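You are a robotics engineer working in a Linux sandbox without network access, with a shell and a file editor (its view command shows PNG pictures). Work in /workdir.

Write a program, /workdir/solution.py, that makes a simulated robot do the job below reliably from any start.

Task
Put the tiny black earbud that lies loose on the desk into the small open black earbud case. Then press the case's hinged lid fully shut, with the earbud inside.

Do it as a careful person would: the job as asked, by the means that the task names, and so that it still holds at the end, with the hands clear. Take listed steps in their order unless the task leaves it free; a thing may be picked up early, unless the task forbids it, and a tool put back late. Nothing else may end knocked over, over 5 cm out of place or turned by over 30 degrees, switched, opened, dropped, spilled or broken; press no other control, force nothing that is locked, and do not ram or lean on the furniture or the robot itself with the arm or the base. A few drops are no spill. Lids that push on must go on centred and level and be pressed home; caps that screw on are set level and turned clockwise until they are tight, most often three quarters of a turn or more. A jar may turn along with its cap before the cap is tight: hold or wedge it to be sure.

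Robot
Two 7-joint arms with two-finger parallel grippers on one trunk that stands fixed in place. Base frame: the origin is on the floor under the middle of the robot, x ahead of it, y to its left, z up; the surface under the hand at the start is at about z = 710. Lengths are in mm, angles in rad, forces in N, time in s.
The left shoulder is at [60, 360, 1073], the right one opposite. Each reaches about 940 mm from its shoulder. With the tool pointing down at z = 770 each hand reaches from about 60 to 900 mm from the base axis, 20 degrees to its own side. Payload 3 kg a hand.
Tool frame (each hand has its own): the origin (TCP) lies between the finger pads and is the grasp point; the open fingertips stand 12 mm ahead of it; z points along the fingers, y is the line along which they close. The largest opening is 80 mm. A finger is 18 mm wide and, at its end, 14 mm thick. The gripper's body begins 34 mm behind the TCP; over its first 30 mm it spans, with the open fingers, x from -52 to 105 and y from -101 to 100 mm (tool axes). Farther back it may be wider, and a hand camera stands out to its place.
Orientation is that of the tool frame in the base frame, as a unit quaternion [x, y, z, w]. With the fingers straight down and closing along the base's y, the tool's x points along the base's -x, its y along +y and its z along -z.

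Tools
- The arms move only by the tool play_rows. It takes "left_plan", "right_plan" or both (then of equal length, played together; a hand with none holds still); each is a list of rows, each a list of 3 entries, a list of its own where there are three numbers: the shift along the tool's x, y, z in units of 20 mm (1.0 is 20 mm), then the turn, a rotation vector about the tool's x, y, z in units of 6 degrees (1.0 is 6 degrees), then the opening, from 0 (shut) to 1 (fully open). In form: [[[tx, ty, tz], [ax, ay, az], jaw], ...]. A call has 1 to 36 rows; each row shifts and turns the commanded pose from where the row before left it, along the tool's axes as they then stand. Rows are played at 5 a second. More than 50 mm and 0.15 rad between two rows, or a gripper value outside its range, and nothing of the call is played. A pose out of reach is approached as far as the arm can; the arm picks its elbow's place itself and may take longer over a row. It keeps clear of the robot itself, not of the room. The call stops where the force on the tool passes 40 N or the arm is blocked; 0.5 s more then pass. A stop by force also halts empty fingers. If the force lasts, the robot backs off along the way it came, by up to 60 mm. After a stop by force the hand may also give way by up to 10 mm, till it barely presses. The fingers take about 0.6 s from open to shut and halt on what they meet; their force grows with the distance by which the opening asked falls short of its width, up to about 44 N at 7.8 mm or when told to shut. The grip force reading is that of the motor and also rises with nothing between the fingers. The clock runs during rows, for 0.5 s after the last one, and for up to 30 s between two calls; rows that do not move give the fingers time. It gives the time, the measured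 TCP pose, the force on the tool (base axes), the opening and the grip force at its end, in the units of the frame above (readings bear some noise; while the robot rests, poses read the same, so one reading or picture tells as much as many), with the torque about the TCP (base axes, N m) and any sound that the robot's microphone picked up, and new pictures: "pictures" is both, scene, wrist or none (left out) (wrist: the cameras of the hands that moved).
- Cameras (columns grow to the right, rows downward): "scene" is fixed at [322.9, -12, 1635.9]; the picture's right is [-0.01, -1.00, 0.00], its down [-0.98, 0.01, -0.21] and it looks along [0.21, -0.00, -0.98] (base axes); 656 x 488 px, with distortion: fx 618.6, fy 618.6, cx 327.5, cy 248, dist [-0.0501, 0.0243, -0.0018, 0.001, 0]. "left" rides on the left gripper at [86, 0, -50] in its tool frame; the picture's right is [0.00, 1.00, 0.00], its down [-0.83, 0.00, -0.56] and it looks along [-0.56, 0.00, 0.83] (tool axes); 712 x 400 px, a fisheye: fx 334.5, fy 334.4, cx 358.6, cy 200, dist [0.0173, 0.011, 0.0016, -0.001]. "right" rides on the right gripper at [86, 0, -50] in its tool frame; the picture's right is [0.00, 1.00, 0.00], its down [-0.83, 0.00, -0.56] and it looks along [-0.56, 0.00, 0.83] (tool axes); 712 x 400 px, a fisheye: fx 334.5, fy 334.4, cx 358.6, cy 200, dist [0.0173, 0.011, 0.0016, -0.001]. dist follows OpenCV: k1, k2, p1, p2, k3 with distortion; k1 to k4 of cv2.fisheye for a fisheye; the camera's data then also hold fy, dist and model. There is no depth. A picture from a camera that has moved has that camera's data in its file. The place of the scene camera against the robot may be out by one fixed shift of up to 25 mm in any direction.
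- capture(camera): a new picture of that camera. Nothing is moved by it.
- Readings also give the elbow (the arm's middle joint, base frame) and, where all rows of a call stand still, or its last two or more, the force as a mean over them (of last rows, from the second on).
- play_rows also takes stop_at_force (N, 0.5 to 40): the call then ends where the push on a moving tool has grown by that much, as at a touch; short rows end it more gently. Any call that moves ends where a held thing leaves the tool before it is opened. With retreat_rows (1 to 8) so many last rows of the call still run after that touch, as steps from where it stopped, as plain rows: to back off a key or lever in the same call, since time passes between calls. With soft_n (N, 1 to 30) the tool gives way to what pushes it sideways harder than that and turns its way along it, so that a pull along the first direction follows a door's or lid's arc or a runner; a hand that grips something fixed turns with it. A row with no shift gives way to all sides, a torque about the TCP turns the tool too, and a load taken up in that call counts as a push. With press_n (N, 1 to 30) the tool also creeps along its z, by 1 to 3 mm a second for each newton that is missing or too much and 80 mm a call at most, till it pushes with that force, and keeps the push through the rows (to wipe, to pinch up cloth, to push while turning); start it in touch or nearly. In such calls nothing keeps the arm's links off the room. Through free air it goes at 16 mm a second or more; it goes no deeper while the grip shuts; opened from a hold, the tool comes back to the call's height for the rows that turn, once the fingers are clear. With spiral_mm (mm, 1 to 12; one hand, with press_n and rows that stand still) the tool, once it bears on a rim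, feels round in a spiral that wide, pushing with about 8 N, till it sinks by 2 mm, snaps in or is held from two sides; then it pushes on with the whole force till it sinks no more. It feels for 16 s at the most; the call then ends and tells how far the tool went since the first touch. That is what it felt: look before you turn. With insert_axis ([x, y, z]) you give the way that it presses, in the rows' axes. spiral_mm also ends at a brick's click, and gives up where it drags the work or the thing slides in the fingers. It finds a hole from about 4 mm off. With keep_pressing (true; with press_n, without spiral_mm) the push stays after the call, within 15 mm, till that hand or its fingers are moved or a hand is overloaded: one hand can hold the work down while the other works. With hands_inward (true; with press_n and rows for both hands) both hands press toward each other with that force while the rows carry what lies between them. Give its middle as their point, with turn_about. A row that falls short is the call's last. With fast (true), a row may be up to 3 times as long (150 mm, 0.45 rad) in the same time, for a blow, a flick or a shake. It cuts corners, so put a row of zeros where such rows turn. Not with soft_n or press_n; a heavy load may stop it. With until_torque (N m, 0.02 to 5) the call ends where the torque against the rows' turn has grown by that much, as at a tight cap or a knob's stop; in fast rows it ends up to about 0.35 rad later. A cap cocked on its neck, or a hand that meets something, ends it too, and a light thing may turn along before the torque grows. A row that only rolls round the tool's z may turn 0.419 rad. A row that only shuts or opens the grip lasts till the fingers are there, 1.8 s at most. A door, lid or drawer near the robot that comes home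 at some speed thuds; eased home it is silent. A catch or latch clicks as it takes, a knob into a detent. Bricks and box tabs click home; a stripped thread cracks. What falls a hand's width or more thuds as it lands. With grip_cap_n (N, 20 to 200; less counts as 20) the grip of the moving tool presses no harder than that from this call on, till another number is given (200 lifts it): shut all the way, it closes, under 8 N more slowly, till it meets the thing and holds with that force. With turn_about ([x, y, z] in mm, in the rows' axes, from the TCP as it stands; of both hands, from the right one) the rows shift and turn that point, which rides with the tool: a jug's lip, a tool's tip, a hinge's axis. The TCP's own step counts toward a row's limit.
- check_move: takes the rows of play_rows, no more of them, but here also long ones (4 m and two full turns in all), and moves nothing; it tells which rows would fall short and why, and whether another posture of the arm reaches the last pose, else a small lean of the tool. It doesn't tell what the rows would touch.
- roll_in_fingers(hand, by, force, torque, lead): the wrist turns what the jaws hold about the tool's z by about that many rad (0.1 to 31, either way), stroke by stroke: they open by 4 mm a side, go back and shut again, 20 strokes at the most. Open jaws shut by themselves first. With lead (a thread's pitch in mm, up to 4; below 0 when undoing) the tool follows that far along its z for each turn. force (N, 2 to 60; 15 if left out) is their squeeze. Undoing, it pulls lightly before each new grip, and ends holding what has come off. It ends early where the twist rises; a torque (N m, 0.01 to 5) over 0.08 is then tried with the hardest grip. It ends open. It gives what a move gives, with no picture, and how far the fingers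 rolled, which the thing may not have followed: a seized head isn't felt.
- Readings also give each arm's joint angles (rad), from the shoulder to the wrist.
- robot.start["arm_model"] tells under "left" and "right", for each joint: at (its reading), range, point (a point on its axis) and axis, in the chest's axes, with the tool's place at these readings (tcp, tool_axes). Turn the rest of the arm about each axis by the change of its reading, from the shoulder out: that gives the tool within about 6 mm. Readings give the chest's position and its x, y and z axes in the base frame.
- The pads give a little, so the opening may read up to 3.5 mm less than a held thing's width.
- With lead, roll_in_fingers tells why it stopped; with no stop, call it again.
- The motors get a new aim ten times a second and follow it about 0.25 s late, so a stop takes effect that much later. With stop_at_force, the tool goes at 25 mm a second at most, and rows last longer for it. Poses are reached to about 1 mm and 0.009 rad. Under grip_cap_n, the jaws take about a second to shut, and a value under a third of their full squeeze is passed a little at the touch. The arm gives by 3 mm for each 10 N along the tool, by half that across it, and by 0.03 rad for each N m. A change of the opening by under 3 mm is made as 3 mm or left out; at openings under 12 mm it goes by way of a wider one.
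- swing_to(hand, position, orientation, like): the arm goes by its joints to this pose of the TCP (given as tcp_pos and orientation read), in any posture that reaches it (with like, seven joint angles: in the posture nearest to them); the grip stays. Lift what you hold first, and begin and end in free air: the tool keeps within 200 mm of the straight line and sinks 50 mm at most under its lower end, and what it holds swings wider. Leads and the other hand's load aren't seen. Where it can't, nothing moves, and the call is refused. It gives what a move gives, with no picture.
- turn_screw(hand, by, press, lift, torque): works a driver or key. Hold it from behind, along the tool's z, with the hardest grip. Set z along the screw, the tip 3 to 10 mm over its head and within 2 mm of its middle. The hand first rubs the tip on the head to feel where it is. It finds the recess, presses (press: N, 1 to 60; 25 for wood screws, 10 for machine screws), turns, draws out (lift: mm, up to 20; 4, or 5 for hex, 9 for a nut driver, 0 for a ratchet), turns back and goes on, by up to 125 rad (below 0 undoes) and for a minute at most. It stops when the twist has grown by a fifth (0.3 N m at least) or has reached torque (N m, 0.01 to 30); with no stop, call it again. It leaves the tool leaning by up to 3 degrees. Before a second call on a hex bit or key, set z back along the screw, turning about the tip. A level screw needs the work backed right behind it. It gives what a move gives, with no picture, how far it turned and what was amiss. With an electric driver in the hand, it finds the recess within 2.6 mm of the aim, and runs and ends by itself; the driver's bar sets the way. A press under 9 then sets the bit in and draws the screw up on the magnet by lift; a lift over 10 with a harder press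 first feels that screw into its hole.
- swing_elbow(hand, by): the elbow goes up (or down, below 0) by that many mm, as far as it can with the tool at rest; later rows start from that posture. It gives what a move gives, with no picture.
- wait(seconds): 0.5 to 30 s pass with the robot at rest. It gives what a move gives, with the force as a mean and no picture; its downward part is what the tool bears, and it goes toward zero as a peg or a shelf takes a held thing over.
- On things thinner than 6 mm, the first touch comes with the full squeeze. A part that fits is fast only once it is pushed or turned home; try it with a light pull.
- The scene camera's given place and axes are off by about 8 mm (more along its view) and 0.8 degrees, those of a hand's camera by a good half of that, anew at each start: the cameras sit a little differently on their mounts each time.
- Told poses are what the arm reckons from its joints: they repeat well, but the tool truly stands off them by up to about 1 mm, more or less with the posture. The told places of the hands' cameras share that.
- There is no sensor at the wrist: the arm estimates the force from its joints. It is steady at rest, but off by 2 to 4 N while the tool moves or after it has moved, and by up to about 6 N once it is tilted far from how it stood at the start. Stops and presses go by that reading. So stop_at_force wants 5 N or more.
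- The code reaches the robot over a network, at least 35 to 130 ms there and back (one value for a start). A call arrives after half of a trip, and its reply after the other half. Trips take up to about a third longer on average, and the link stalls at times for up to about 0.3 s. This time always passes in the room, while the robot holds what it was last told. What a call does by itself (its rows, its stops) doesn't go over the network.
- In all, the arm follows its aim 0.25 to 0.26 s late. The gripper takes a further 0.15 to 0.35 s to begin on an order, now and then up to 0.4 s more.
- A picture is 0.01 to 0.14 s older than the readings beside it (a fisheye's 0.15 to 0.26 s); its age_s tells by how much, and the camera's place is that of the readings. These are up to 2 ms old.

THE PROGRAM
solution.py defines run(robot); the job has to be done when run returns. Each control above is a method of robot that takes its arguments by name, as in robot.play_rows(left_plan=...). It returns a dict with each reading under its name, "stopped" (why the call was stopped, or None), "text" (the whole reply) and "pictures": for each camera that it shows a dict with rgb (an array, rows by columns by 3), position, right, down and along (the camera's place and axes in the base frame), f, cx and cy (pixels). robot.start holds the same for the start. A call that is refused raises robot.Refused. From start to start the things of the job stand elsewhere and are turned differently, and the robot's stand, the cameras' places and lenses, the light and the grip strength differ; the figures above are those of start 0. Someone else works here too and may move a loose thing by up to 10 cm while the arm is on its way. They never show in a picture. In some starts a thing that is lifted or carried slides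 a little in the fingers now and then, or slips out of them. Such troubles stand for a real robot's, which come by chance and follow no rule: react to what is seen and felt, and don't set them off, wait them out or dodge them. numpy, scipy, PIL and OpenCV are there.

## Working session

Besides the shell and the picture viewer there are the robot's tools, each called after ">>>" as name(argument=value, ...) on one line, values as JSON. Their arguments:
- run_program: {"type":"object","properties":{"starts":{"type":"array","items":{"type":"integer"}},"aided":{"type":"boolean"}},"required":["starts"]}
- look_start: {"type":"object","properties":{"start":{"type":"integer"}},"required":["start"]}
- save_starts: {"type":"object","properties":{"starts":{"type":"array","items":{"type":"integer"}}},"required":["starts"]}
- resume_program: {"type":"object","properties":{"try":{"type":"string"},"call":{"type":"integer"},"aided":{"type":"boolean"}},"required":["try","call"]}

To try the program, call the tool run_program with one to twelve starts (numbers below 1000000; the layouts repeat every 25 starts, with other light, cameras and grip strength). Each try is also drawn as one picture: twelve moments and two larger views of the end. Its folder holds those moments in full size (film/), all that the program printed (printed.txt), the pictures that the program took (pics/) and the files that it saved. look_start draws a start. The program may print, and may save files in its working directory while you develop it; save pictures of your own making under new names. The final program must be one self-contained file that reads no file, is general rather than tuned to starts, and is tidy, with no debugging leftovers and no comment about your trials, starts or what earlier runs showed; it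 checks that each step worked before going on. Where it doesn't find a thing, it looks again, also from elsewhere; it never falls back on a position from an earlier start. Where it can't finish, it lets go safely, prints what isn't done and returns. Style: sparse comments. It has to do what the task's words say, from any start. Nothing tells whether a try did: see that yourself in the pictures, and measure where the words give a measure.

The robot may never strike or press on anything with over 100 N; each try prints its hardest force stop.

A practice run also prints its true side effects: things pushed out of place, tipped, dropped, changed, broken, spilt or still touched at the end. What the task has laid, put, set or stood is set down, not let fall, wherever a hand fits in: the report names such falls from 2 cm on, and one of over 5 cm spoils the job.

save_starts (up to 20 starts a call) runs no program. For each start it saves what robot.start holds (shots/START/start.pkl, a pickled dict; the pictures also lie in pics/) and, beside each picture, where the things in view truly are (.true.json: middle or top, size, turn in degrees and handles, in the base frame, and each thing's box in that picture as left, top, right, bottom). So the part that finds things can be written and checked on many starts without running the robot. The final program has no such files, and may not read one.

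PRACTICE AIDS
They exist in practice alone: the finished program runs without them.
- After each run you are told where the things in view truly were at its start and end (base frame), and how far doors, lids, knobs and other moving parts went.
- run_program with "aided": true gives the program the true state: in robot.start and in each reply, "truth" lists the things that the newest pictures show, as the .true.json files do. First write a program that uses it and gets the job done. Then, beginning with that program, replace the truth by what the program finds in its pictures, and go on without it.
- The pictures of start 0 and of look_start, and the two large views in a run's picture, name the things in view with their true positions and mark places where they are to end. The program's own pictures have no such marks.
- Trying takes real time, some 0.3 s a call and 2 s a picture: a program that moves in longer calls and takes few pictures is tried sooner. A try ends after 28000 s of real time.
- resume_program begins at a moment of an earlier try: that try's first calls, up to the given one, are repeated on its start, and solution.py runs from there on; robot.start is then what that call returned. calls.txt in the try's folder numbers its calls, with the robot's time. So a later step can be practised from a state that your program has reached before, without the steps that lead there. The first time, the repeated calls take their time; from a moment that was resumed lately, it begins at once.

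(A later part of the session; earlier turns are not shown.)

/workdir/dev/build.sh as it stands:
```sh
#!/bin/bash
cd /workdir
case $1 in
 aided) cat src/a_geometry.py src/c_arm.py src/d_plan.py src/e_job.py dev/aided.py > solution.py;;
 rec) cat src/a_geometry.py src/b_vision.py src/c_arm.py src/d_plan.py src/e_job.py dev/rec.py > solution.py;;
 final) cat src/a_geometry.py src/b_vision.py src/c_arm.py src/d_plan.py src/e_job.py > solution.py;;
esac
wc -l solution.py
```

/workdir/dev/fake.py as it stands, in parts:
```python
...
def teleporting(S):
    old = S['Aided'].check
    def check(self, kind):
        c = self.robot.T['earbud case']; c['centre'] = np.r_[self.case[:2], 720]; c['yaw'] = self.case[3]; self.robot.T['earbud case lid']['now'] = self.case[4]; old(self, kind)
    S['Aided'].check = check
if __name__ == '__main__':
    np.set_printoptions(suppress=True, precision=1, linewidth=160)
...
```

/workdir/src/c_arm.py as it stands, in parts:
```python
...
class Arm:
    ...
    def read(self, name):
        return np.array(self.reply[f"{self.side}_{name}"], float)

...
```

```bash
cd /workdir && python - <<'EOF'
s=open('dev/fake.py').read()
s=s.replace("    S['Aided'].check = check\n","    S['Aided'].check = check; S['Job'].feel = lambda self, pose: 0.\n")
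open('dev/fake.py','w').write(s)
EOF
export OMP_NUM_THREADS=1 OPENBLAS_NUM_THREADS=1; (python dev/fake.py -q 0 1 2 3 4 5 6 7 8 9 10 11 12 > /tmp/f1.txt 2>&1 &  python dev/fake.py -q 13 14 15 16 17 18 19 20 21 22 23 24 > /tmp/f2.txt 2>&1; wait); cat /tmp/f1.txt /tmp/f2.txt; dev/build.sh aided
```

```text
0 ok room 23.4 joint 0.32 rows 279 arms r fall 11 carry z 755 case moved [0. 0.] 0 t 10
1 ok room 14.5 joint 0.14 rows 439 arms rlr fall 16 carry z 757 case moved [-38.  -74.1] -15 t 25
2 ok room 17.4 joint 0.15 rows 410 arms rl fall 22 carry z 757 case moved [0. 0.] 0 t 16
3 ok room 15.4 joint 0.23 rows 285 arms r fall 22 carry z 757 case moved [0. 0.] 0 t 9
4 ok room 12.5 joint 0.21 rows 261 arms r fall 19 carry z 772 case moved [0. 0.] 0 t 11
5 neither hand can draw the case out room 114.1 joint 0.34 rows 65 arms r fall -4 carry z 0 case moved [0. 0.] 0 t 3
6 ok room 22.2 joint 0.25 rows 258 arms r fall 4 carry z 757 case moved [0. 0.] 0 t 8
7 neither hand can grip the earbud room 77.1 joint 0.35 rows 63 arms r fall -4 carry z 0 case moved [0. 0.] 0 t 4
8 ok room 16.9 joint 0.31 rows 293 arms r fall 20 carry z 757 case moved [ 16.7 -78.6] -34 t 20
9 ok room 14.0 joint 0.18 rows 288 arms r fall 14 carry z 771 case moved [0. 0.] 0 t 12
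10 ok room 21.1 joint 0.19 rows 250 arms r fall 3 carry z 756 case moved [0. 0.] 0 t 8
11 ok room 18.7 joint 0.22 rows 334 arms r fall 4 carry z 757 case moved [-44.2 -96.5] 56 t 19
12 ok room 20.8 joint 0.29 rows 253 arms r fall 10 carry z 754 case moved [0. 0.] 0 t 10
13 ok room 23.6 joint 0.28 rows 275 arms r fall 2 carry z 757 case moved [0. 0.] 0 t 13
14 ok room 11.7 joint 0.11 rows 364 arms r fall 10 carry z 754 case moved [-13.4 -10.8] -25 t 31
15 ok room 18.9 joint 0.15 rows 258 arms r fall 16 carry z 808 case moved [0. 0.] 0 t 15
16 ok room 17.6 joint 0.25 rows 351 arms r fall 3 carry z 757 case moved [-48.  -86.5] -6 t 23
17 ok room 16.0 joint 0.10 rows 291 arms r fall 17 carry z 773 case moved [0. 0.] 0 t 12
18 ok room 19.2 joint 0.23 rows 337 arms r fall 4 carry z 757 case moved [  2.8 -77.3] 89 t 24
19 ok room 15.3 joint 0.26 rows 266 arms r fall 16 carry z 758 case moved [0. 0.] 0 t 8
20 ok room 18.1 joint 0.17 rows 314 arms r fall 22 carry z 757 case moved [ -3.3 -17.2] 24 t 23
21 ok room 9.5 joint 0.13 rows 392 arms r fall 11 carry z 885 case moved [34.2  1.6] 28 t 18
22 ok room 18.6 joint 0.19 rows 319 arms r fall 2 carry z 757 case moved [-11.6 -51.2] -18 t 28
23 no safe way to grip the earbud room 94.4 joint 0.36 rows 59 arms r fall -4 carry z 0 case moved [0. 0.] 0 t 9
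24 ok room 24.1 joint 0.28 rows 252 arms r fall 2 carry z 757 case moved [0. 0.] 0 t 9
883 solution.py
```

>>> run_program(starts=[0,3,10,16,19,22], aided=true)

```text
start 0: the program ran to its end; ended at 132 s after 68 calls; force stops 0; side effects: none; picture: runs/013_start0/film.png
truly, at the start (base frame, mm): earbud middle [641.0, -9.0, 716.0], turned -13.0 degrees; earbud case middle [559.0, -15.0, 720.0], turned 133.0 degrees; earbud case lid middle [539.0, -34.0, 747.0], turned to 100.0 degrees (shut 0.0, open 100.0); microphone forearm middle [656.0, 240.0, 884.0], turned to -0.0 degrees (shut -40.0, open 60.0); microphone arm middle [585.0, 246.0, 813.0], turned to 0.0 degrees (shut -50.0, open 15.0); microphone mute button middle [571.0, 140.0, 893.0], slid to -0.0 (shut 0.0, open 2.0); microphone middle [564.0, 124.0, 860.0], turned to -0.0 degrees (shut -10.0, open 45.0); headset middle [650.0, 385.0, 801.0], turned -90.0 degrees; left ctrl key middle [556.0, -296.0, 729.0], slid to -0.0 (shut 0.0, open 3.0); sys key middle [556.0, -320.0, 729.0], slid to -0.0 (shut 0.0, open 3.0); left shift key middle [575.0, -305.0, 730.0], slid to -0.0 (shut 0.0, open 3.0); left alt key middle [556.0, -343.0, 729.0], slid to -0.0 (shut 0.0, open 3.0); z key middle [575.0, -336.0, 730.0], slid to -0.0 (shut 0.0, open 3.0); caps key middle [594.0, -301.0, 731.0], slid to -0.0 (shut 0.0, open 3.0); a key middle [594.0, -327.0, 731.0], slid to -0.0 (shut 0.0, open 3.0); x key middle [575.0, -355.0, 730.0], slid to -0.0 (shut 0.0, open 3.0)
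truly, at the end (base frame, mm): earbud middle [566.0, -8.0, 720.0], turned 53.0 degrees; earbud case middle [566.0, -8.0, 720.0], turned 133.0 degrees; earbud case lid middle [548.0, -24.0, 748.0], turned to 89.2 degrees (shut 0.0, open 100.0); aluminium wrist rest middle [493.0, -440.0, 722.0], turned -90.0 degrees; microphone arm middle [585.0, 246.0, 813.0], turned to 0.0 degrees (shut -50.0, open 15.0); microphone forearm middle [656.0, 240.0, 884.0], turned to -0.0 degrees (shut -40.0, open 60.0); space key middle [556.0, -415.0, 729.0], slid to -0.0 (shut 0.0, open 3.0); right alt key middle [556.0, -484.0, 729.0], slid to -0.0 (shut 0.0, open 3.0); fn key middle [556.0, -503.0, 729.0], slid to -0.0 (shut 0.0, open 3.0); n key middle [575.0, -431.0, 730.0], slid to -0.0 (shut 0.0, open 3.0); m key middle [575.0, -450.0, 730.0], slid to -0.0 (shut 0.0, open 3.0); microphone mute button middle [571.0, 140.0, 893.0], slid to -0.0 (shut 0.0, open 2.0); right ctrl key middle [556.0, -522.0, 729.0], slid to -0.0 (shut 0.0, open 3.0); b key middle [575.0, -412.0, 730.0], slid to -0.0 (shut 0.0, open 3.0); comma key middle [575.0, -469.0, 730.0], slid to -0.0 (shut 0.0, open 3.0); v key middle [575.0, -393.0, 730.0], slid to -0.0 (shut 0.0, open 3.0)
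truly, parts that move: earbud case lid turns from 0 (shut) to 100 (open) degrees: 100 at the start, 87.5 to 100 on the way, 89.2 at the end; microphone forearm turns from -40 (shut) to 60 (open) degrees: -0 at the start, -0 to -0 on the way, -0 at the end; microphone arm turns from -50 (shut) to 15 (open) degrees: 0 at the start, 0 to 0 on the way, 0 at the end; microphone mute button slides from 0 (shut) to 2 (open) mm: -0 at the start, -0 to -0 on the way, -0 at the end; microphone turns from -10 (shut) to 45 (open) degrees: -0 at the start, -0 to -0 on the way, -0 at the end; left ctrl key slides from 0 (shut) to 3 (open) mm: -0 at the start, -0 to -0 on the way, -0 at the end; sys key slides from 0 (shut) to 3 (open) mm: -0 at the start, -0 to -0 on the way, -0 at the end; left shift key slides from 0 (shut) to 3 (open) mm: -0 at the start, -0 to -0 on the way, -0 at the end
  bud [641.  -9. 754. -12.   0.  46.] case [559.0, -15.0, 720.0] 133.0 0 100.0 bud [641.0, -9.0, 716.0] -13.0 0
  case [557. -17. 755.  53.  -6.  14.] case [559.0, -15.0, 720.0] 133.0 0 100.0 bud [558.0, -17.0, 747.0] 53.0 6
  case [557. -17. 755.  53.  -6.  19.] case [559.0, -15.0, 720.0] 133.0 0 100.0 bud [559.0, -15.0, 720.0] 53.0 0
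  case [544. -42. 794.  63.   0.   0.] case [559.0, -15.0, 720.0] 133.0 0 100.0 bud [559.0, -15.0, 720.0] 53.0 0
feel 0.0 1.7 1.6
feel 0.8 1.6 3.8
 [ 2.3 -1.6  1. ] [-0.9 -0.2  0.4]
  case [567. -21. 786.  63.   0.   0.] case [559.0, -15.0, 720.0] 133.0 0 89.8 bud [559.0, -15.0, 720.0] 53.0 0
  case [550. -37. 795.  63.   0.   0.] case [559.0, -15.0, 720.0] 133.0 0 89.8 bud [559.0, -15.0, 720.0] 53.0 0
feel 0.0 1.5 1.7
feel 0.8 1.4 3.1
 [ 0.8 -1.6  1.5] [ 0.1 -0.2  1. ]
  case [567. -21. 787.  63.   0.   0.] case [561.0, -12.0, 720.0] 133.0 0 87.5 bud [561.0, -13.0, 720.0] 53.0 0
  case [552. -34. 795.  63.   0.   0.] case [561.0, -12.0, 720.0] 133.0 0 87.5 bud [561.0, -13.0, 720.0] 53.0 0
feel 0.0 1.3 2.8
 [ 1.  -0.1  0.5] [-0.8  0.4  0.6]
  case [569. -18. 787.  63.   0.   0.] case [564.0, -10.0, 720.0] 133.0 0 89.5 bud [564.0, -10.0, 720.0] 53.0 0
  case [555. -32. 795.  63.   0.   0.] case [564.0, -10.0, 720.0] 133.0 0 89.5 bud [564.0, -10.0, 720.0] 53.0 0
feel 0.0 1.4 3.1
 [ 1.4 -1.9  1.4] [-0.9  1.   1. ]
  case [572. -16. 787.  63.   0.   0.] case [566.0, -8.0, 720.0] 133.0 0 89.2 bud [566.0, -8.0, 720.0] 53.0 0
cpu 14.5

start 3: the program ran to its end; ended at 105 s after 46 calls; force stops 0; side effects: none; picture: runs/013_start3/film.png
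truly, at the start (base frame, mm): earbud middle [568.0, 4.0, 716.0], turned -78.0 degrees; earbud case middle [483.0, 115.0, 720.0], turned 179.0 degrees; earbud case lid middle [482.0, 88.0, 747.0], turned to 100.0 degrees (shut 0.0, open 100.0); microphone mute button middle [571.0, 191.0, 893.0], slid to -0.0 (shut 0.0, open 2.0); microphone middle [564.0, 174.0, 860.0], turned to -0.0 degrees (shut -10.0, open 45.0); microphone forearm middle [656.0, 290.0, 884.0], turned to -0.0 degrees (shut -40.0, open 60.0); brown phone middle [807.0, -109.0, 828.0], turned 1.0 degrees; microphone arm middle [585.0, 296.0, 813.0], turned to 0.0 degrees (shut -50.0, open 15.0); esc key middle [651.0, -243.0, 734.0], slid to -0.0 (shut 0.0, open 3.0); tick key middle [632.0, -243.0, 733.0], slid to -0.0 (shut 0.0, open 3.0); tab key middle [613.0, -248.0, 732.0], slid to -0.0 (shut 0.0, open 3.0); caps key middle [594.0, -251.0, 731.0], slid to -0.0 (shut 0.0, open 3.0); steel tumbler middle [761.0, 56.0, 796.0], turned -90.0 degrees; function one key middle [651.0, -262.0, 734.0], slid to -0.0 (shut 0.0, open 3.0); one key middle [632.0, -262.0, 733.0], slid to -0.0 (shut 0.0, open 3.0); left shift key middle [575.0, -255.0, 730.0], slid to -0.0 (shut 0.0, open 3.0)
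truly, at the end (base frame, mm): earbud middle [475.0, 107.0, 720.0], turned -90.0 degrees; earbud case middle [483.0, 112.0, 720.0], turned 178.0 degrees; earbud case lid middle [483.0, 112.0, 736.0], turned to -0.0 degrees (shut 0.0, open 100.0); microphone arm middle [585.0, 296.0, 813.0], turned to 0.0 degrees (shut -50.0, open 15.0); microphone mute button middle [571.0, 191.0, 893.0], slid to -0.0 (shut 0.0, open 2.0); microphone forearm middle [656.0, 290.0, 884.0], turned to -0.0 degrees (shut -40.0, open 60.0); aluminium wrist rest middle [493.0, -390.0, 722.0], turned -90.0 degrees; microphone middle [564.0, 174.0, 860.0], turned to -0.0 degrees (shut -10.0, open 45.0); right alt key middle [556.0, -433.0, 729.0], slid to -0.0 (shut 0.0, open 3.0); fn key middle [556.0, -452.0, 729.0], slid to -0.0 (shut 0.0, open 3.0); right ctrl key middle [556.0, -471.0, 729.0], slid to -0.0 (shut 0.0, open 3.0); left key middle [556.0, -490.0, 729.0], slid to -0.0 (shut 0.0, open 3.0); down key middle [556.0, -509.0, 729.0], slid to -0.0 (shut 0.0, open 3.0); space key middle [556.0, -365.0, 729.0], slid to -0.0 (shut 0.0, open 3.0); dot key middle [575.0, -438.0, 730.0], slid to -0.0 (shut 0.0, open 3.0); slash key middle [575.0, -457.0, 730.0], slid to -0.0 (shut 0.0, open 3.0)
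truly, parts that move: earbud case lid turns from 0 (shut) to 100 (open) degrees: 100 at the start, -0 to 100 on the way, -0 at the end; microphone mute button slides from 0 (shut) to 2 (open) mm: -0 at the start, -0 to -0 on the way, -0 at the end; microphone turns from -10 (shut) to 45 (open) degrees: -0 at the start, -0 to -0 on the way, -0 at the end; microphone forearm turns from -40 (shut) to 60 (open) degrees: -0 at the start, -0 to -0 on the way, -0 at the end; microphone arm turns from -50 (shut) to 15 (open) degrees: 0 at the start, 0 to 0 on the way, 0 at the end; esc key slides from 0 (shut) to 3 (open) mm: -0 at the start, -0 to -0 on the way, -0 at the end; tick key slides from 0 (shut) to 3 (open) mm: -0 at the start, -0 to -0 on the way, -0 at the end; tab key slides from 0 (shut) to 3 (open) mm: -0 at the start, -0 to -0 on the way, -0 at the end
  bud [568.   4. 754. 102.   0.  46.] case [483.0, 115.0, 720.0] 179.0 0 100.0 bud [568.0, 4.0, 716.0] -78.0 0
  case [465. 128. 757. 119.  36.  14.] case [483.0, 115.0, 720.0] 179.0 0 100.0 bud [466.0, 125.0, 751.0] -61.0 36
  case [465. 128. 757. 119.  36.  19.] case [483.0, 115.0, 720.0] 179.0 0 100.0 bud [472.0, 116.0, 720.0] -76.0 0
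  case [485.  39. 796.  -1. -24.  80.] case [483.0, 115.0, 720.0] 179.0 0 100.0 bud [472.0, 116.0, 720.0] -76.0 0
feel 0.0 0.9 1.4
feel 0.8 0.1 2.8
feel 1.6 0.1 2.9
 [1.5 1.3 0.5] [-0.   0.7 -0.7]
  case [485.  70. 788.  -1. -24.  80.] case [483.0, 111.0, 720.0] 178.0 0 31.4 bud [474.0, 106.0, 720.0] -90.0 0
  case [486.  56. 785.  -2. -18.  80.] case [483.0, 111.0, 720.0] 178.0 0 31.4 bud [474.0, 106.0, 720.0] -90.0 0
heard: click [ 1.2 -0.2  5. ] [ 0.8  1.5 -0.1]
  case [486.  67. 777.  -2. -18.  80.] case [483.0, 112.0, 720.0] 178.0 0 -0.0 bud [475.0, 107.0, 720.0] -90.0 0
cpu 14.4

start 10: the program ran to its end; ended at 111 s after 56 calls; force stops 0; side effects: none; picture: runs/013_start10/film.png
truly, at the start (base frame, mm): earbud middle [515.0, -61.0, 716.0], turned -140.0 degrees; earbud case middle [425.0, 32.0, 720.0], turned -34.0 degrees; earbud case lid middle [440.0, 54.0, 747.0], turned to 100.0 degrees (shut 0.0, open 100.0); microphone forearm middle [606.0, 240.0, 884.0], turned to -0.0 degrees (shut -40.0, open 60.0); microphone arm middle [535.0, 246.0, 813.0], turned to 0.0 degrees (shut -50.0, open 15.0); microphone mute button middle [521.0, 140.0, 893.0], slid to -0.0 (shut 0.0, open 2.0); headset middle [600.0, 385.0, 801.0], turned -90.0 degrees; microphone middle [514.0, 124.0, 860.0], turned to -0.0 degrees (shut -10.0, open 45.0); tab key middle [563.0, -298.0, 732.0], slid to -0.0 (shut 0.0, open 3.0); caps key middle [544.0, -301.0, 731.0], slid to -0.0 (shut 0.0, open 3.0); tick key middle [582.0, -294.0, 733.0], slid to -0.0 (shut 0.0, open 3.0); left shift key middle [525.0, -305.0, 730.0], slid to -0.0 (shut 0.0, open 3.0); left ctrl key middle [506.0, -296.0, 729.0], slid to -0.0 (shut 0.0, open 3.0); esc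 key middle [601.0, -294.0, 734.0], slid to -0.0 (shut 0.0, open 3.0); one key middle [582.0, -313.0, 733.0], slid to -0.0 (shut 0.0, open 3.0); q key middle [563.0, -322.0, 732.0], slid to -0.0 (shut 0.0, open 3.0)
truly, at the end (base frame, mm): earbud case middle [425.0, 33.0, 720.0], turned -34.0 degrees; earbud case lid middle [425.0, 33.0, 736.0], turned to -0.0 degrees (shut 0.0, open 100.0); microphone forearm middle [606.0, 240.0, 884.0], turned to -0.0 degrees (shut -40.0, open 60.0); microphone arm middle [535.0, 246.0, 813.0], turned to 0.0 degrees (shut -50.0, open 15.0); aluminium wrist rest middle [443.0, -440.0, 722.0], turned -90.0 degrees; space key middle [506.0, -415.0, 729.0], slid to -0.0 (shut 0.0, open 3.0); right alt key middle [506.0, -484.0, 729.0], slid to -0.0 (shut 0.0, open 3.0); headset middle [600.0, 385.0, 801.0], turned -90.0 degrees; fn key middle [506.0, -503.0, 729.0], slid to -0.0 (shut 0.0, open 3.0); n key middle [525.0, -431.0, 730.0], slid to -0.0 (shut 0.0, open 3.0); m key middle [525.0, -450.0, 730.0], slid to -0.0 (shut 0.0, open 3.0); microphone mute button middle [521.0, 140.0, 893.0], slid to -0.0 (shut 0.0, open 2.0); b key middle [525.0, -412.0, 730.0], slid to -0.0 (shut 0.0, open 3.0); comma key middle [525.0, -469.0, 730.0], slid to -0.0 (shut 0.0, open 3.0); v key middle [525.0, -393.0, 730.0], slid to -0.0 (shut 0.0, open 3.0); dot key middle [525.0, -488.0, 730.0], slid to -0.0 (shut 0.0, open 3.0)
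truly, parts that move: earbud case lid turns from 0 (shut) to 100 (open) degrees: 100 at the start, -0 to 100 on the way, -0 at the end; microphone forearm turns from -40 (shut) to 60 (open) degrees: -0 at the start, -0 to -0 on the way, -0 at the end; microphone arm turns from -50 (shut) to 15 (open) degrees: 0 at the start, 0 to 0 on the way, 0 at the end; microphone mute button slides from 0 (shut) to 2 (open) mm: -0 at the start, -0 to -0 on the way, -0 at the end; microphone turns from -10 (shut) to 45 (open) degrees: -0 at the start, -0 to -0 on the way, -0 at the end; tab key slides from 0 (shut) to 3 (open) mm: -0 at the start, -0 to -0 on the way, -0 at the end; caps key slides from 0 (shut) to 3 (open) mm: -0 at the start, -0 to -0 on the way, -0 at the end; tick key slides from 0 (shut) to 3 (open) mm: -0 at the start, -0 to -0 on the way, -0 at the end
  bud [515. -61. 754.  54.   0.  46.] case [425.0, 32.0, 720.0] -34.0 0 100.0 bud [515.0, -61.0, 716.0] -140.0 0
  case [421.  26. 756.  56. -12.  14.] case [425.0, 32.0, 720.0] -34.0 0 100.0 bud [423.0, 31.0, 750.0] -124.0 12
  case [421.  26. 756.  56. -12.  19.] case [425.0, 32.0, 720.0] -34.0 0 100.0 bud [426.0, 35.0, 720.0] -124.0 0
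  case [448.  10. 796.   6. -30.  80.] case [425.0, 32.0, 720.0] -34.0 0 100.0 bud [426.0, 35.0, 720.0] -124.0 0
feel 0.0 1.3 2.6
 [0.7 0.6 0.8] [0.2 0.5 0.3]
  case [430. -16. 788.   6. -30.  80.] case [424.0, 29.0, 720.0] -33.0 0 81.0 bud [425.0, 32.0, 720.0] -123.0 0
  case [431.   2. 796.   7.   0.  80.] case [424.0, 29.0, 720.0] -33.0 0 81.0 bud [425.0, 32.0, 720.0] -123.0 0
feel 0.0 0.9 1.9
feel 0.8 0.7 2.3
feel 1.6 0.6 2.8
 [ 0.9  1.5 -0.9] [-0.5  0.6  0.9]
  case [420. -14. 788.   7.   0.  80.] case [425.0, 32.0, 720.0] -34.0 0 40.8 bud [427.0, 36.0, 720.0] -124.0 0
  case [441.  -6. 786.   6. -12.  80.] case [425.0, 32.0, 720.0] -34.0 0 40.8 bud [427.0, 36.0, 720.0] -124.0 0
heard: click [-0.9 -0.1  4.1] [0.1 0.9 0. ]
  case [433. -18. 778.   6. -12.  80.] case [425.0, 33.0, 720.0] -34.0 0 -0.0 bud [427.0, 36.0, 720.0] -124.0 0
cpu 15.9

start 16: the program ran to its end; ended at 132 s after 54 calls; force stops 0; side effects: earbud case was pushed out of place; picture: runs/013_start16/film.png
truly, at the start (base frame, mm): earbud middle [690.0, -16.0, 716.0], turned 174.0 degrees; earbud case middle [628.0, 112.0, 720.0], turned -113.0 degrees; earbud case lid middle [653.0, 101.0, 747.0], turned to 100.0 degrees (shut 0.0, open 100.0); left ctrl key middle [656.0, -296.0, 729.0], slid to -0.0 (shut 0.0, open 3.0); left shift key middle [675.0, -306.0, 730.0], slid to -0.0 (shut 0.0, open 3.0); sys key middle [656.0, -320.0, 729.0], slid to -0.0 (shut 0.0, open 3.0); caps key middle [694.0, -301.0, 731.0], slid to -0.0 (shut 0.0, open 3.0); microphone arm middle [685.0, 246.0, 813.0], turned to 0.0 degrees (shut -50.0, open 15.0); tab key middle [713.0, -298.0, 732.0], slid to -0.0 (shut 0.0, open 3.0); left alt key middle [656.0, -344.0, 729.0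], slid to -0.0 (shut 0.0, open 3.0); z key middle [675.0, -336.0, 730.0], slid to -0.0 (shut 0.0, open 3.0); microphone mute button middle [671.0, 140.0, 893.0], slid to -0.0 (shut 0.0, open 2.0); a key middle [694.0, -327.0, 731.0], slid to -0.0 (shut 0.0, open 3.0); tick key middle [732.0, -294.0, 733.0], slid to -0.0 (shut 0.0, open 3.0); q key middle [713.0, -322.0, 732.0], slid to -0.0 (shut 0.0, open 3.0); x key middle [675.0, -355.0, 730.0], slid to -0.0 (shut 0.0, open 3.0)
truly, at the end (base frame, mm): earbud middle [589.0, 31.0, 720.0], turned 159.0 degrees; earbud case middle [587.0, 29.0, 720.0], turned -112.0 degrees; earbud case lid middle [587.0, 29.0, 736.0], turned to -0.0 degrees (shut 0.0, open 100.0); aluminium wrist rest middle [593.0, -440.0, 722.0], turned -90.0 degrees; space key middle [656.0, -415.0, 729.0], slid to -0.0 (shut 0.0, open 3.0); microphone arm middle [685.0, 246.0, 813.0], turned to 0.0 degrees (shut -50.0, open 15.0); right alt key middle [656.0, -484.0, 729.0], slid to -0.0 (shut 0.0, open 3.0); fn key middle [656.0, -503.0, 729.0], slid to -0.0 (shut 0.0, open 3.0); right ctrl key middle [656.0, -522.0, 729.0], slid to -0.0 (shut 0.0, open 3.0)
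truly, parts that move: earbud case lid turns from 0 (shut) to 100 (open) degrees: 100 at the start, -0 to 100 on the way, -0 at the end; left ctrl key slides from 0 (shut) to 3 (open) mm: -0 at the start, -0 to -0 on the way, -0 at the end; left shift key slides from 0 (shut) to 3 (open) mm: -0 at the start, -0 to -0 on the way, -0 at the end; sys key slides from 0 (shut) to 3 (open) mm: -0 at the start, -0 to -0 on the way, -0 at the end; caps key slides from 0 (shut) to 3 (open) mm: -0 at the start, -0 to -0 on the way, -0 at the end; microphone arm turns from -50 (shut) to 15 (open) degrees: 0 at the start, 0 to 0 on the way, 0 at the end; tab key slides from 0 (shut) to 3 (open) mm: -0 at the start, -0 to -0 on the way, -0 at the end; left alt key slides from 0 (shut) to 3 (open) mm: -0 at the start, -0 to -0 on the way, -0 at the end
  case [586.  66. 752. -23. -48.  80.] case [628.0, 112.0, 720.0] -113.0 0 100.0 bud [690.0, -16.0, 716.0] 174.0 0
  case [533. -25. 752. -23. -48.  80.] case [584.0, 31.0, 720.0] -112.0 0 100.0 bud [690.0, -16.0, 716.0] 174.0 0
  bud [690. -16. 755. -12.  10.  46.] case [584.0, 31.0, 720.0] -112.0 0 100.0 bud [690.0, -16.0, 716.0] 174.0 0
  case [573.  35. 757. -22. -18.  14.] case [584.0, 31.0, 720.0] -112.0 0 100.0 bud [579.0, 35.0, 750.0] 158.0 27
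  case [573.  35. 757. -22. -18.  19.] case [585.0, 31.0, 720.0] -112.0 0 100.0 bud [587.0, 33.0, 720.0] 158.0 0
  case [612.  20. 797.  58. -36.   0.] case [585.0, 31.0, 720.0] -112.0 0 100.0 bud [587.0, 33.0, 720.0] 158.0 0
feel 0.0 1.2 0.4
feel 0.8 0.7 2.3
feel 1.6 0.3 2.9
 [ 3.1 -1.3 -1.4] [0.9 1.6 0.4]
  case [583.  32. 789.  58. -36.   0.] case [588.0, 29.0, 720.0] -112.0 0 42.1 bud [590.0, 31.0, 720.0] 159.0 0
  case [559.  47. 787.  68. -12.  80.] case [588.0, 29.0, 720.0] -112.0 0 42.1 bud [590.0, 31.0, 720.0] 159.0 0
heard: click [ 1.5 -2.2  1.3] [ 0.9  1.9 -0.5]
  case [544.  53. 779.  68. -12.  80.] case [587.0, 29.0, 720.0] -112.0 0 -0.0 bud [589.0, 31.0, 720.0] 159.0 0
cpu 29.5

start 19: the program ran to its end; ended at 118 s after 56 calls; force stops 0; side effects: none; picture: runs/013_start19/film.png
truly, at the start (base frame, mm): earbud middle [363.0, 107.0, 716.0], turned -58.0 degrees; earbud case middle [448.0, 143.0, 720.0], turned 89.0 degrees; earbud case lid middle [421.0, 144.0, 747.0], turned to 100.0 degrees (shut 0.0, open 100.0); microphone forearm middle [456.0, 340.0, 884.0], turned to -0.0 degrees (shut -40.0, open 60.0); brown phone middle [607.0, -59.0, 828.0], turned 1.0 degrees; headset middle [450.0, 485.0, 801.0], turned -90.0 degrees; microphone arm middle [385.0, 346.0, 813.0], turned to 0.0 degrees (shut -50.0, open 15.0); steel tumbler middle [561.0, 106.0, 796.0], turned -90.0 degrees; microphone mute button middle [371.0, 240.0, 893.0], slid to -0.0 (shut 0.0, open 2.0); microphone middle [364.0, 224.0, 860.0], turned to -0.0 degrees (shut -10.0, open 45.0); lantern dial middle [772.0, 299.0, 848.0], turned to 120.0 degrees (shut 0.0, open 180.0); lantern handle middle [772.0, 299.0, 836.0], turned to 0.0 degrees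 (shut -80.0, open 80.0); esc key middle [451.0, -194.0, 734.0], slid to -0.0 (shut 0.0, open 3.0); tick key middle [432.0, -194.0, 733.0], slid to -0.0 (shut 0.0, open 3.0); tab key middle [413.0, -198.0, 732.0], slid to -0.0 (shut 0.0, open 3.0); function one key middle [451.0, -213.0, 734.0], slid to -0.0 (shut 0.0, open 3.0)
truly, at the end (base frame, mm): earbud middle [457.0, 124.0, 721.0], turned -162.0 degrees; earbud case middle [453.0, 143.0, 720.0], turned 90.0 degrees; earbud case lid middle [453.0, 143.0, 736.0], turned to -0.0 degrees (shut 0.0, open 100.0); microphone forearm middle [456.0, 340.0, 884.0], turned to -0.0 degrees (shut -40.0, open 60.0); microphone mute button middle [371.0, 240.0, 893.0], slid to -0.0 (shut 0.0, open 2.0); microphone arm middle [385.0, 346.0, 813.0], turned to 0.0 degrees (shut -50.0, open 15.0); microphone middle [364.0, 224.0, 860.0], turned to -0.0 degrees (shut -10.0, open 45.0); headset middle [450.0, 485.0, 801.0], turned -90.0 degrees; del key middle [451.0, -479.0, 739.0], slid to -0.0 (shut 0.0, open 3.0); close bracket key middle [413.0, -431.0, 732.0], slid to -0.0 (shut 0.0, open 3.0); backslash key middle [413.0, -455.0, 732.0], slid to -0.0 (shut 0.0, open 3.0); enter key middle [394.0, -448.0, 731.0], slid to -0.0 (shut 0.0, open 3.0); back key middle [432.0, -450.0, 733.0], slid to -0.0 (shut 0.0, open 3.0); quote key middle [394.0, -417.0, 731.0], slid to -0.0 (shut 0.0, open 3.0); open bracket key middle [413.0, -412.0, 732.0], slid to -0.0 (shut 0.0, open 3.0); equals key middle [432.0, -422.0, 733.0], slid to -0.0 (shut 0.0, open 3.0)
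truly, parts that move: earbud case lid turns from 0 (shut) to 100 (open) degrees: 100 at the start, -0 to 100 on the way, -0 at the end; microphone forearm turns from -40 (shut) to 60 (open) degrees: -0 at the start, -0 to -0 on the way, -0 at the end; microphone arm turns from -50 (shut) to 15 (open) degrees: 0 at the start, 0 to 0 on the way, 0 at the end; microphone mute button slides from 0 (shut) to 2 (open) mm: -0 at the start, -0 to -0 on the way, -0 at the end; microphone turns from -10 (shut) to 45 (open) degrees: -0 at the start, -0 to -0 on the way, -0 at the end; lantern dial turns from 0 (shut) to 180 (open) degrees: 120 at the start, 120 to 120 on the way, 120 at the end; lantern handle turns from -80 (shut) to 80 (open) degrees: 0 at the start, 0 to 0 on the way, 0 at the end; esc key slides from 0 (shut) to 3 (open) mm: -0 at the start, -0 to -0 on the way, -0 at the end
  bud [346.  88. 751.  48. -18.  46.] case [448.0, 143.0, 720.0] 89.0 0 100.0 bud [363.0, 107.0, 716.0] -58.0 0
  case [451. 132. 758.   9.   0.  17.] case [448.0, 143.0, 720.0] 89.0 0 100.0 bud [449.0, 132.0, 749.0] -82.0 19
  case [451. 132. 758.   9.   0.  22.] case [448.0, 143.0, 720.0] 89.0 0 100.0 bud [452.0, 124.0, 721.0] -164.0 90
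  case [410.  87. 794. -11.   0.  80.] case [448.0, 143.0, 720.0] 89.0 0 100.0 bud [452.0, 124.0, 721.0] -164.0 90
feel 0.0 0.9 1.6
feel 0.8 0.7 2.7
 [ 2.  -0.9  1.7] [0.9 0.6 1. ]
  case [441.  87. 786. -11.   0.  80.] case [454.0, 143.0, 720.0] 90.0 0 79.4 bud [458.0, 124.0, 721.0] -163.0 90
  case [437. 143. 796. 120.   0.   0.] case [454.0, 143.0, 720.0] 90.0 0 79.4 bud [458.0, 124.0, 721.0] -163.0 90
feel 0.0 1.1 2.6
 [-0.4 -0.5  0.2] [0.9 0.6 0.2]
  case [456. 143. 788. 120.   0.   0.] case [452.0, 143.0, 720.0] 90.0 0 46.4 bud [456.0, 124.0, 721.0] -162.0 90
  case [409.  92. 786. 150.   0.  80.] case [452.0, 143.0, 720.0] 90.0 0 46.4 bud [456.0, 124.0, 721.0] -162.0 90
heard: click [1.5 0.4 2.3] [ 0.8  0.8 -0.1]
  case [427.  92. 778. 150.   0.  80.] case [453.0, 143.0, 720.0] 90.0 0 -0.0 bud [457.0, 124.0, 721.0] -162.0 90
cpu 15.0

start 22: the program ran to its end; ended at 157 s after 66 calls; force stops 0; side effects: earbud case was pushed out of place; picture: runs/013_start22/film.png
truly, at the start (base frame, mm): earbud middle [625.0, 5.0, 716.0], turned -54.0 degrees; earbud case middle [470.0, 111.0, 720.0], turned -79.0 degrees; earbud case lid middle [497.0, 116.0, 747.0], turned to 100.0 degrees (shut 0.0, open 100.0); microphone mute button middle [521.0, 190.0, 893.0], slid to -0.0 (shut 0.0, open 2.0); microphone forearm middle [606.0, 290.0, 884.0], turned to -0.0 degrees (shut -40.0, open 60.0); microphone middle [514.0, 174.0, 860.0], turned to -0.0 degrees (shut -10.0, open 45.0); microphone arm middle [535.0, 296.0, 813.0], turned to 0.0 degrees (shut -50.0, open 15.0); left ctrl key middle [506.0, -246.0, 729.0], slid to -0.0 (shut 0.0, open 3.0); caps key middle [544.0, -251.0, 731.0], slid to -0.0 (shut 0.0, open 3.0); left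 shift key middle [525.0, -255.0, 730.0], slid to -0.0 (shut 0.0, open 3.0); tab key middle [563.0, -248.0, 732.0], slid to -0.0 (shut 0.0, open 3.0); tick key middle [582.0, -244.0, 733.0], slid to -0.0 (shut 0.0, open 3.0); sys key middle [506.0, -270.0, 729.0], slid to -0.0 (shut 0.0, open 3.0); esc key middle [601.0, -244.0, 734.0], slid to -0.0 (shut 0.0, open 3.0); one key middle [582.0, -263.0, 733.0], slid to -0.0 (shut 0.0, open 3.0); a key middle [544.0, -277.0, 731.0], slid to -0.0 (shut 0.0, open 3.0)
truly, at the end (base frame, mm): earbud middle [482.0, 10.0, 720.0], turned -61.0 degrees; earbud case middle [479.0, 10.0, 720.0], turned -61.0 degrees; earbud case lid middle [479.0, 10.0, 736.0], turned to -0.0 degrees (shut 0.0, open 100.0); microphone forearm middle [606.0, 290.0, 884.0], turned to -0.0 degrees (shut -40.0, open 60.0); microphone arm middle [535.0, 296.0, 813.0], turned to 0.0 degrees (shut -50.0, open 15.0); microphone mute button middle [521.0, 190.0, 893.0], slid to -0.0 (shut 0.0, open 2.0); aluminium wrist rest middle [443.0, -390.0, 722.0], turned -90.0 degrees; microphone middle [514.0, 174.0, 860.0], turned to -0.0 degrees (shut -10.0, open 45.0); right alt key middle [506.0, -434.0, 729.0], slid to -0.0 (shut 0.0, open 3.0); fn key middle [506.0, -453.0, 729.0], slid to -0.0 (shut 0.0, open 3.0); right ctrl key middle [506.0, -472.0, 729.0], slid to -0.0 (shut 0.0, open 3.0); headset middle [600.0, 435.0, 801.0], turned -90.0 degrees; left key middle [506.0, -491.0, 729.0], slid to -0.0 (shut 0.0, open 3.0); dot key middle [525.0, -438.0, 730.0], slid to -0.0 (shut 0.0, open 3.0); slash key middle [525.0, -457.0, 730.0], slid to -0.0 (shut 0.0, open 3.0); comma key middle [525.0, -419.0, 730.0], slid to -0.0 (shut 0.0, open 3.0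)
truly, parts that move: earbud case lid turns from 0 (shut) to 100 (open) degrees: 100 at the start, -0 to 100 on the way, -0 at the end; microphone mute button slides from 0 (shut) to 2 (open) mm: -0 at the start, -0 to -0 on the way, -0 at the end; microphone forearm turns from -40 (shut) to 60 (open) degrees: -0 at the start, -0 to -0 on the way, -0 at the end; microphone turns from -10 (shut) to 45 (open) degrees: -0 at the start, -0 to -0 on the way, -0 at the end; microphone arm turns from -50 (shut) to 15 (open) degrees: 0 at the start, 0 to 0 on the way, 0 at the end; left ctrl key slides from 0 (shut) to 3 (open) mm: -0 at the start, -0 to -0 on the way, -0 at the end; caps key slides from 0 (shut) to 3 (open) mm: -0 at the start, -0 to -0 on the way, -0 at the end; left shift key slides from 0 (shut) to 3 (open) mm: -0 at the start, -0 to -0 on the way, -0 at the end
  case [422.  90. 752.  91. -24.  80.] case [486.0, 15.0, 720.0] -62.0 0 100.0 bud [625.0, 5.0, 716.0] -54.0 0
  case [445.  15. 751.  78. -12.  80.] case [486.0, 15.0, 720.0] -62.0 0 100.0 bud [625.0, 5.0, 716.0] -54.0 0
  case [430.  41. 751.  78. -12.  80.] case [486.0, 15.0, 720.0] -62.0 0 100.0 bud [625.0, 5.0, 716.0] -54.0 0
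  bud [625.   5. 756.  42. -18.  46.] case [486.0, 15.0, 720.0] -62.0 0 100.0 bud [625.0, 5.0, 716.0] -54.0 0
  case [482.  13. 757.  28. -12.  17.] case [486.0, 15.0, 720.0] -62.0 0 100.0 bud [483.0, 11.0, 747.0] -61.0 6
  case [482.  13. 757.  28. -12.  22.] case [485.0, 15.0, 720.0] -62.0 0 100.0 bud [488.0, 14.0, 720.0] -62.0 0
  case [511.  29. 794.  58.   0.   0.] case [485.0, 15.0, 720.0] -62.0 0 100.0 bud [488.0, 14.0, 720.0] -62.0 0
feel 0.0 1.3 2.5
feel 0.8 1.3 4.2
 [2.1 0.  6. ] [ 2.1 -0.1  2.2]
  case [483.  14. 786.  58.   0.   0.] case [474.0, 8.0, 720.0] -62.0 0 78.8 bud [477.0, 7.0, 720.0] -62.0 0
  case [489.  16. 796.  58.   0.   0.] case [474.0, 8.0, 720.0] -62.0 0 78.8 bud [477.0, 7.0, 720.0] -62.0 0
feel 0.0 1.2 3.4
 [ 0.6 -0.2  0.2] [ 1.5 -1.1 -0.6]
  case [472.   7. 788.  58.   0.   0.] case [479.0, 10.0, 720.0] -61.0 0 31.6 bud [483.0, 10.0, 720.0] -61.0 0
  case [494.  18. 783.  79.   0.   0.] case [479.0, 10.0, 720.0] -61.0 0 31.6 bud [483.0, 10.0, 720.0] -61.0 0
heard: click [ 0.2 -1.2  9.4] [ 2.7 -0.5  0.4]
  case [485.  13. 775.  79.   0.   0.] case [479.0, 10.0, 720.0] -61.0 0 -0.0 bud [482.0, 10.0, 720.0] -61.0 0
cpu 47.8
```

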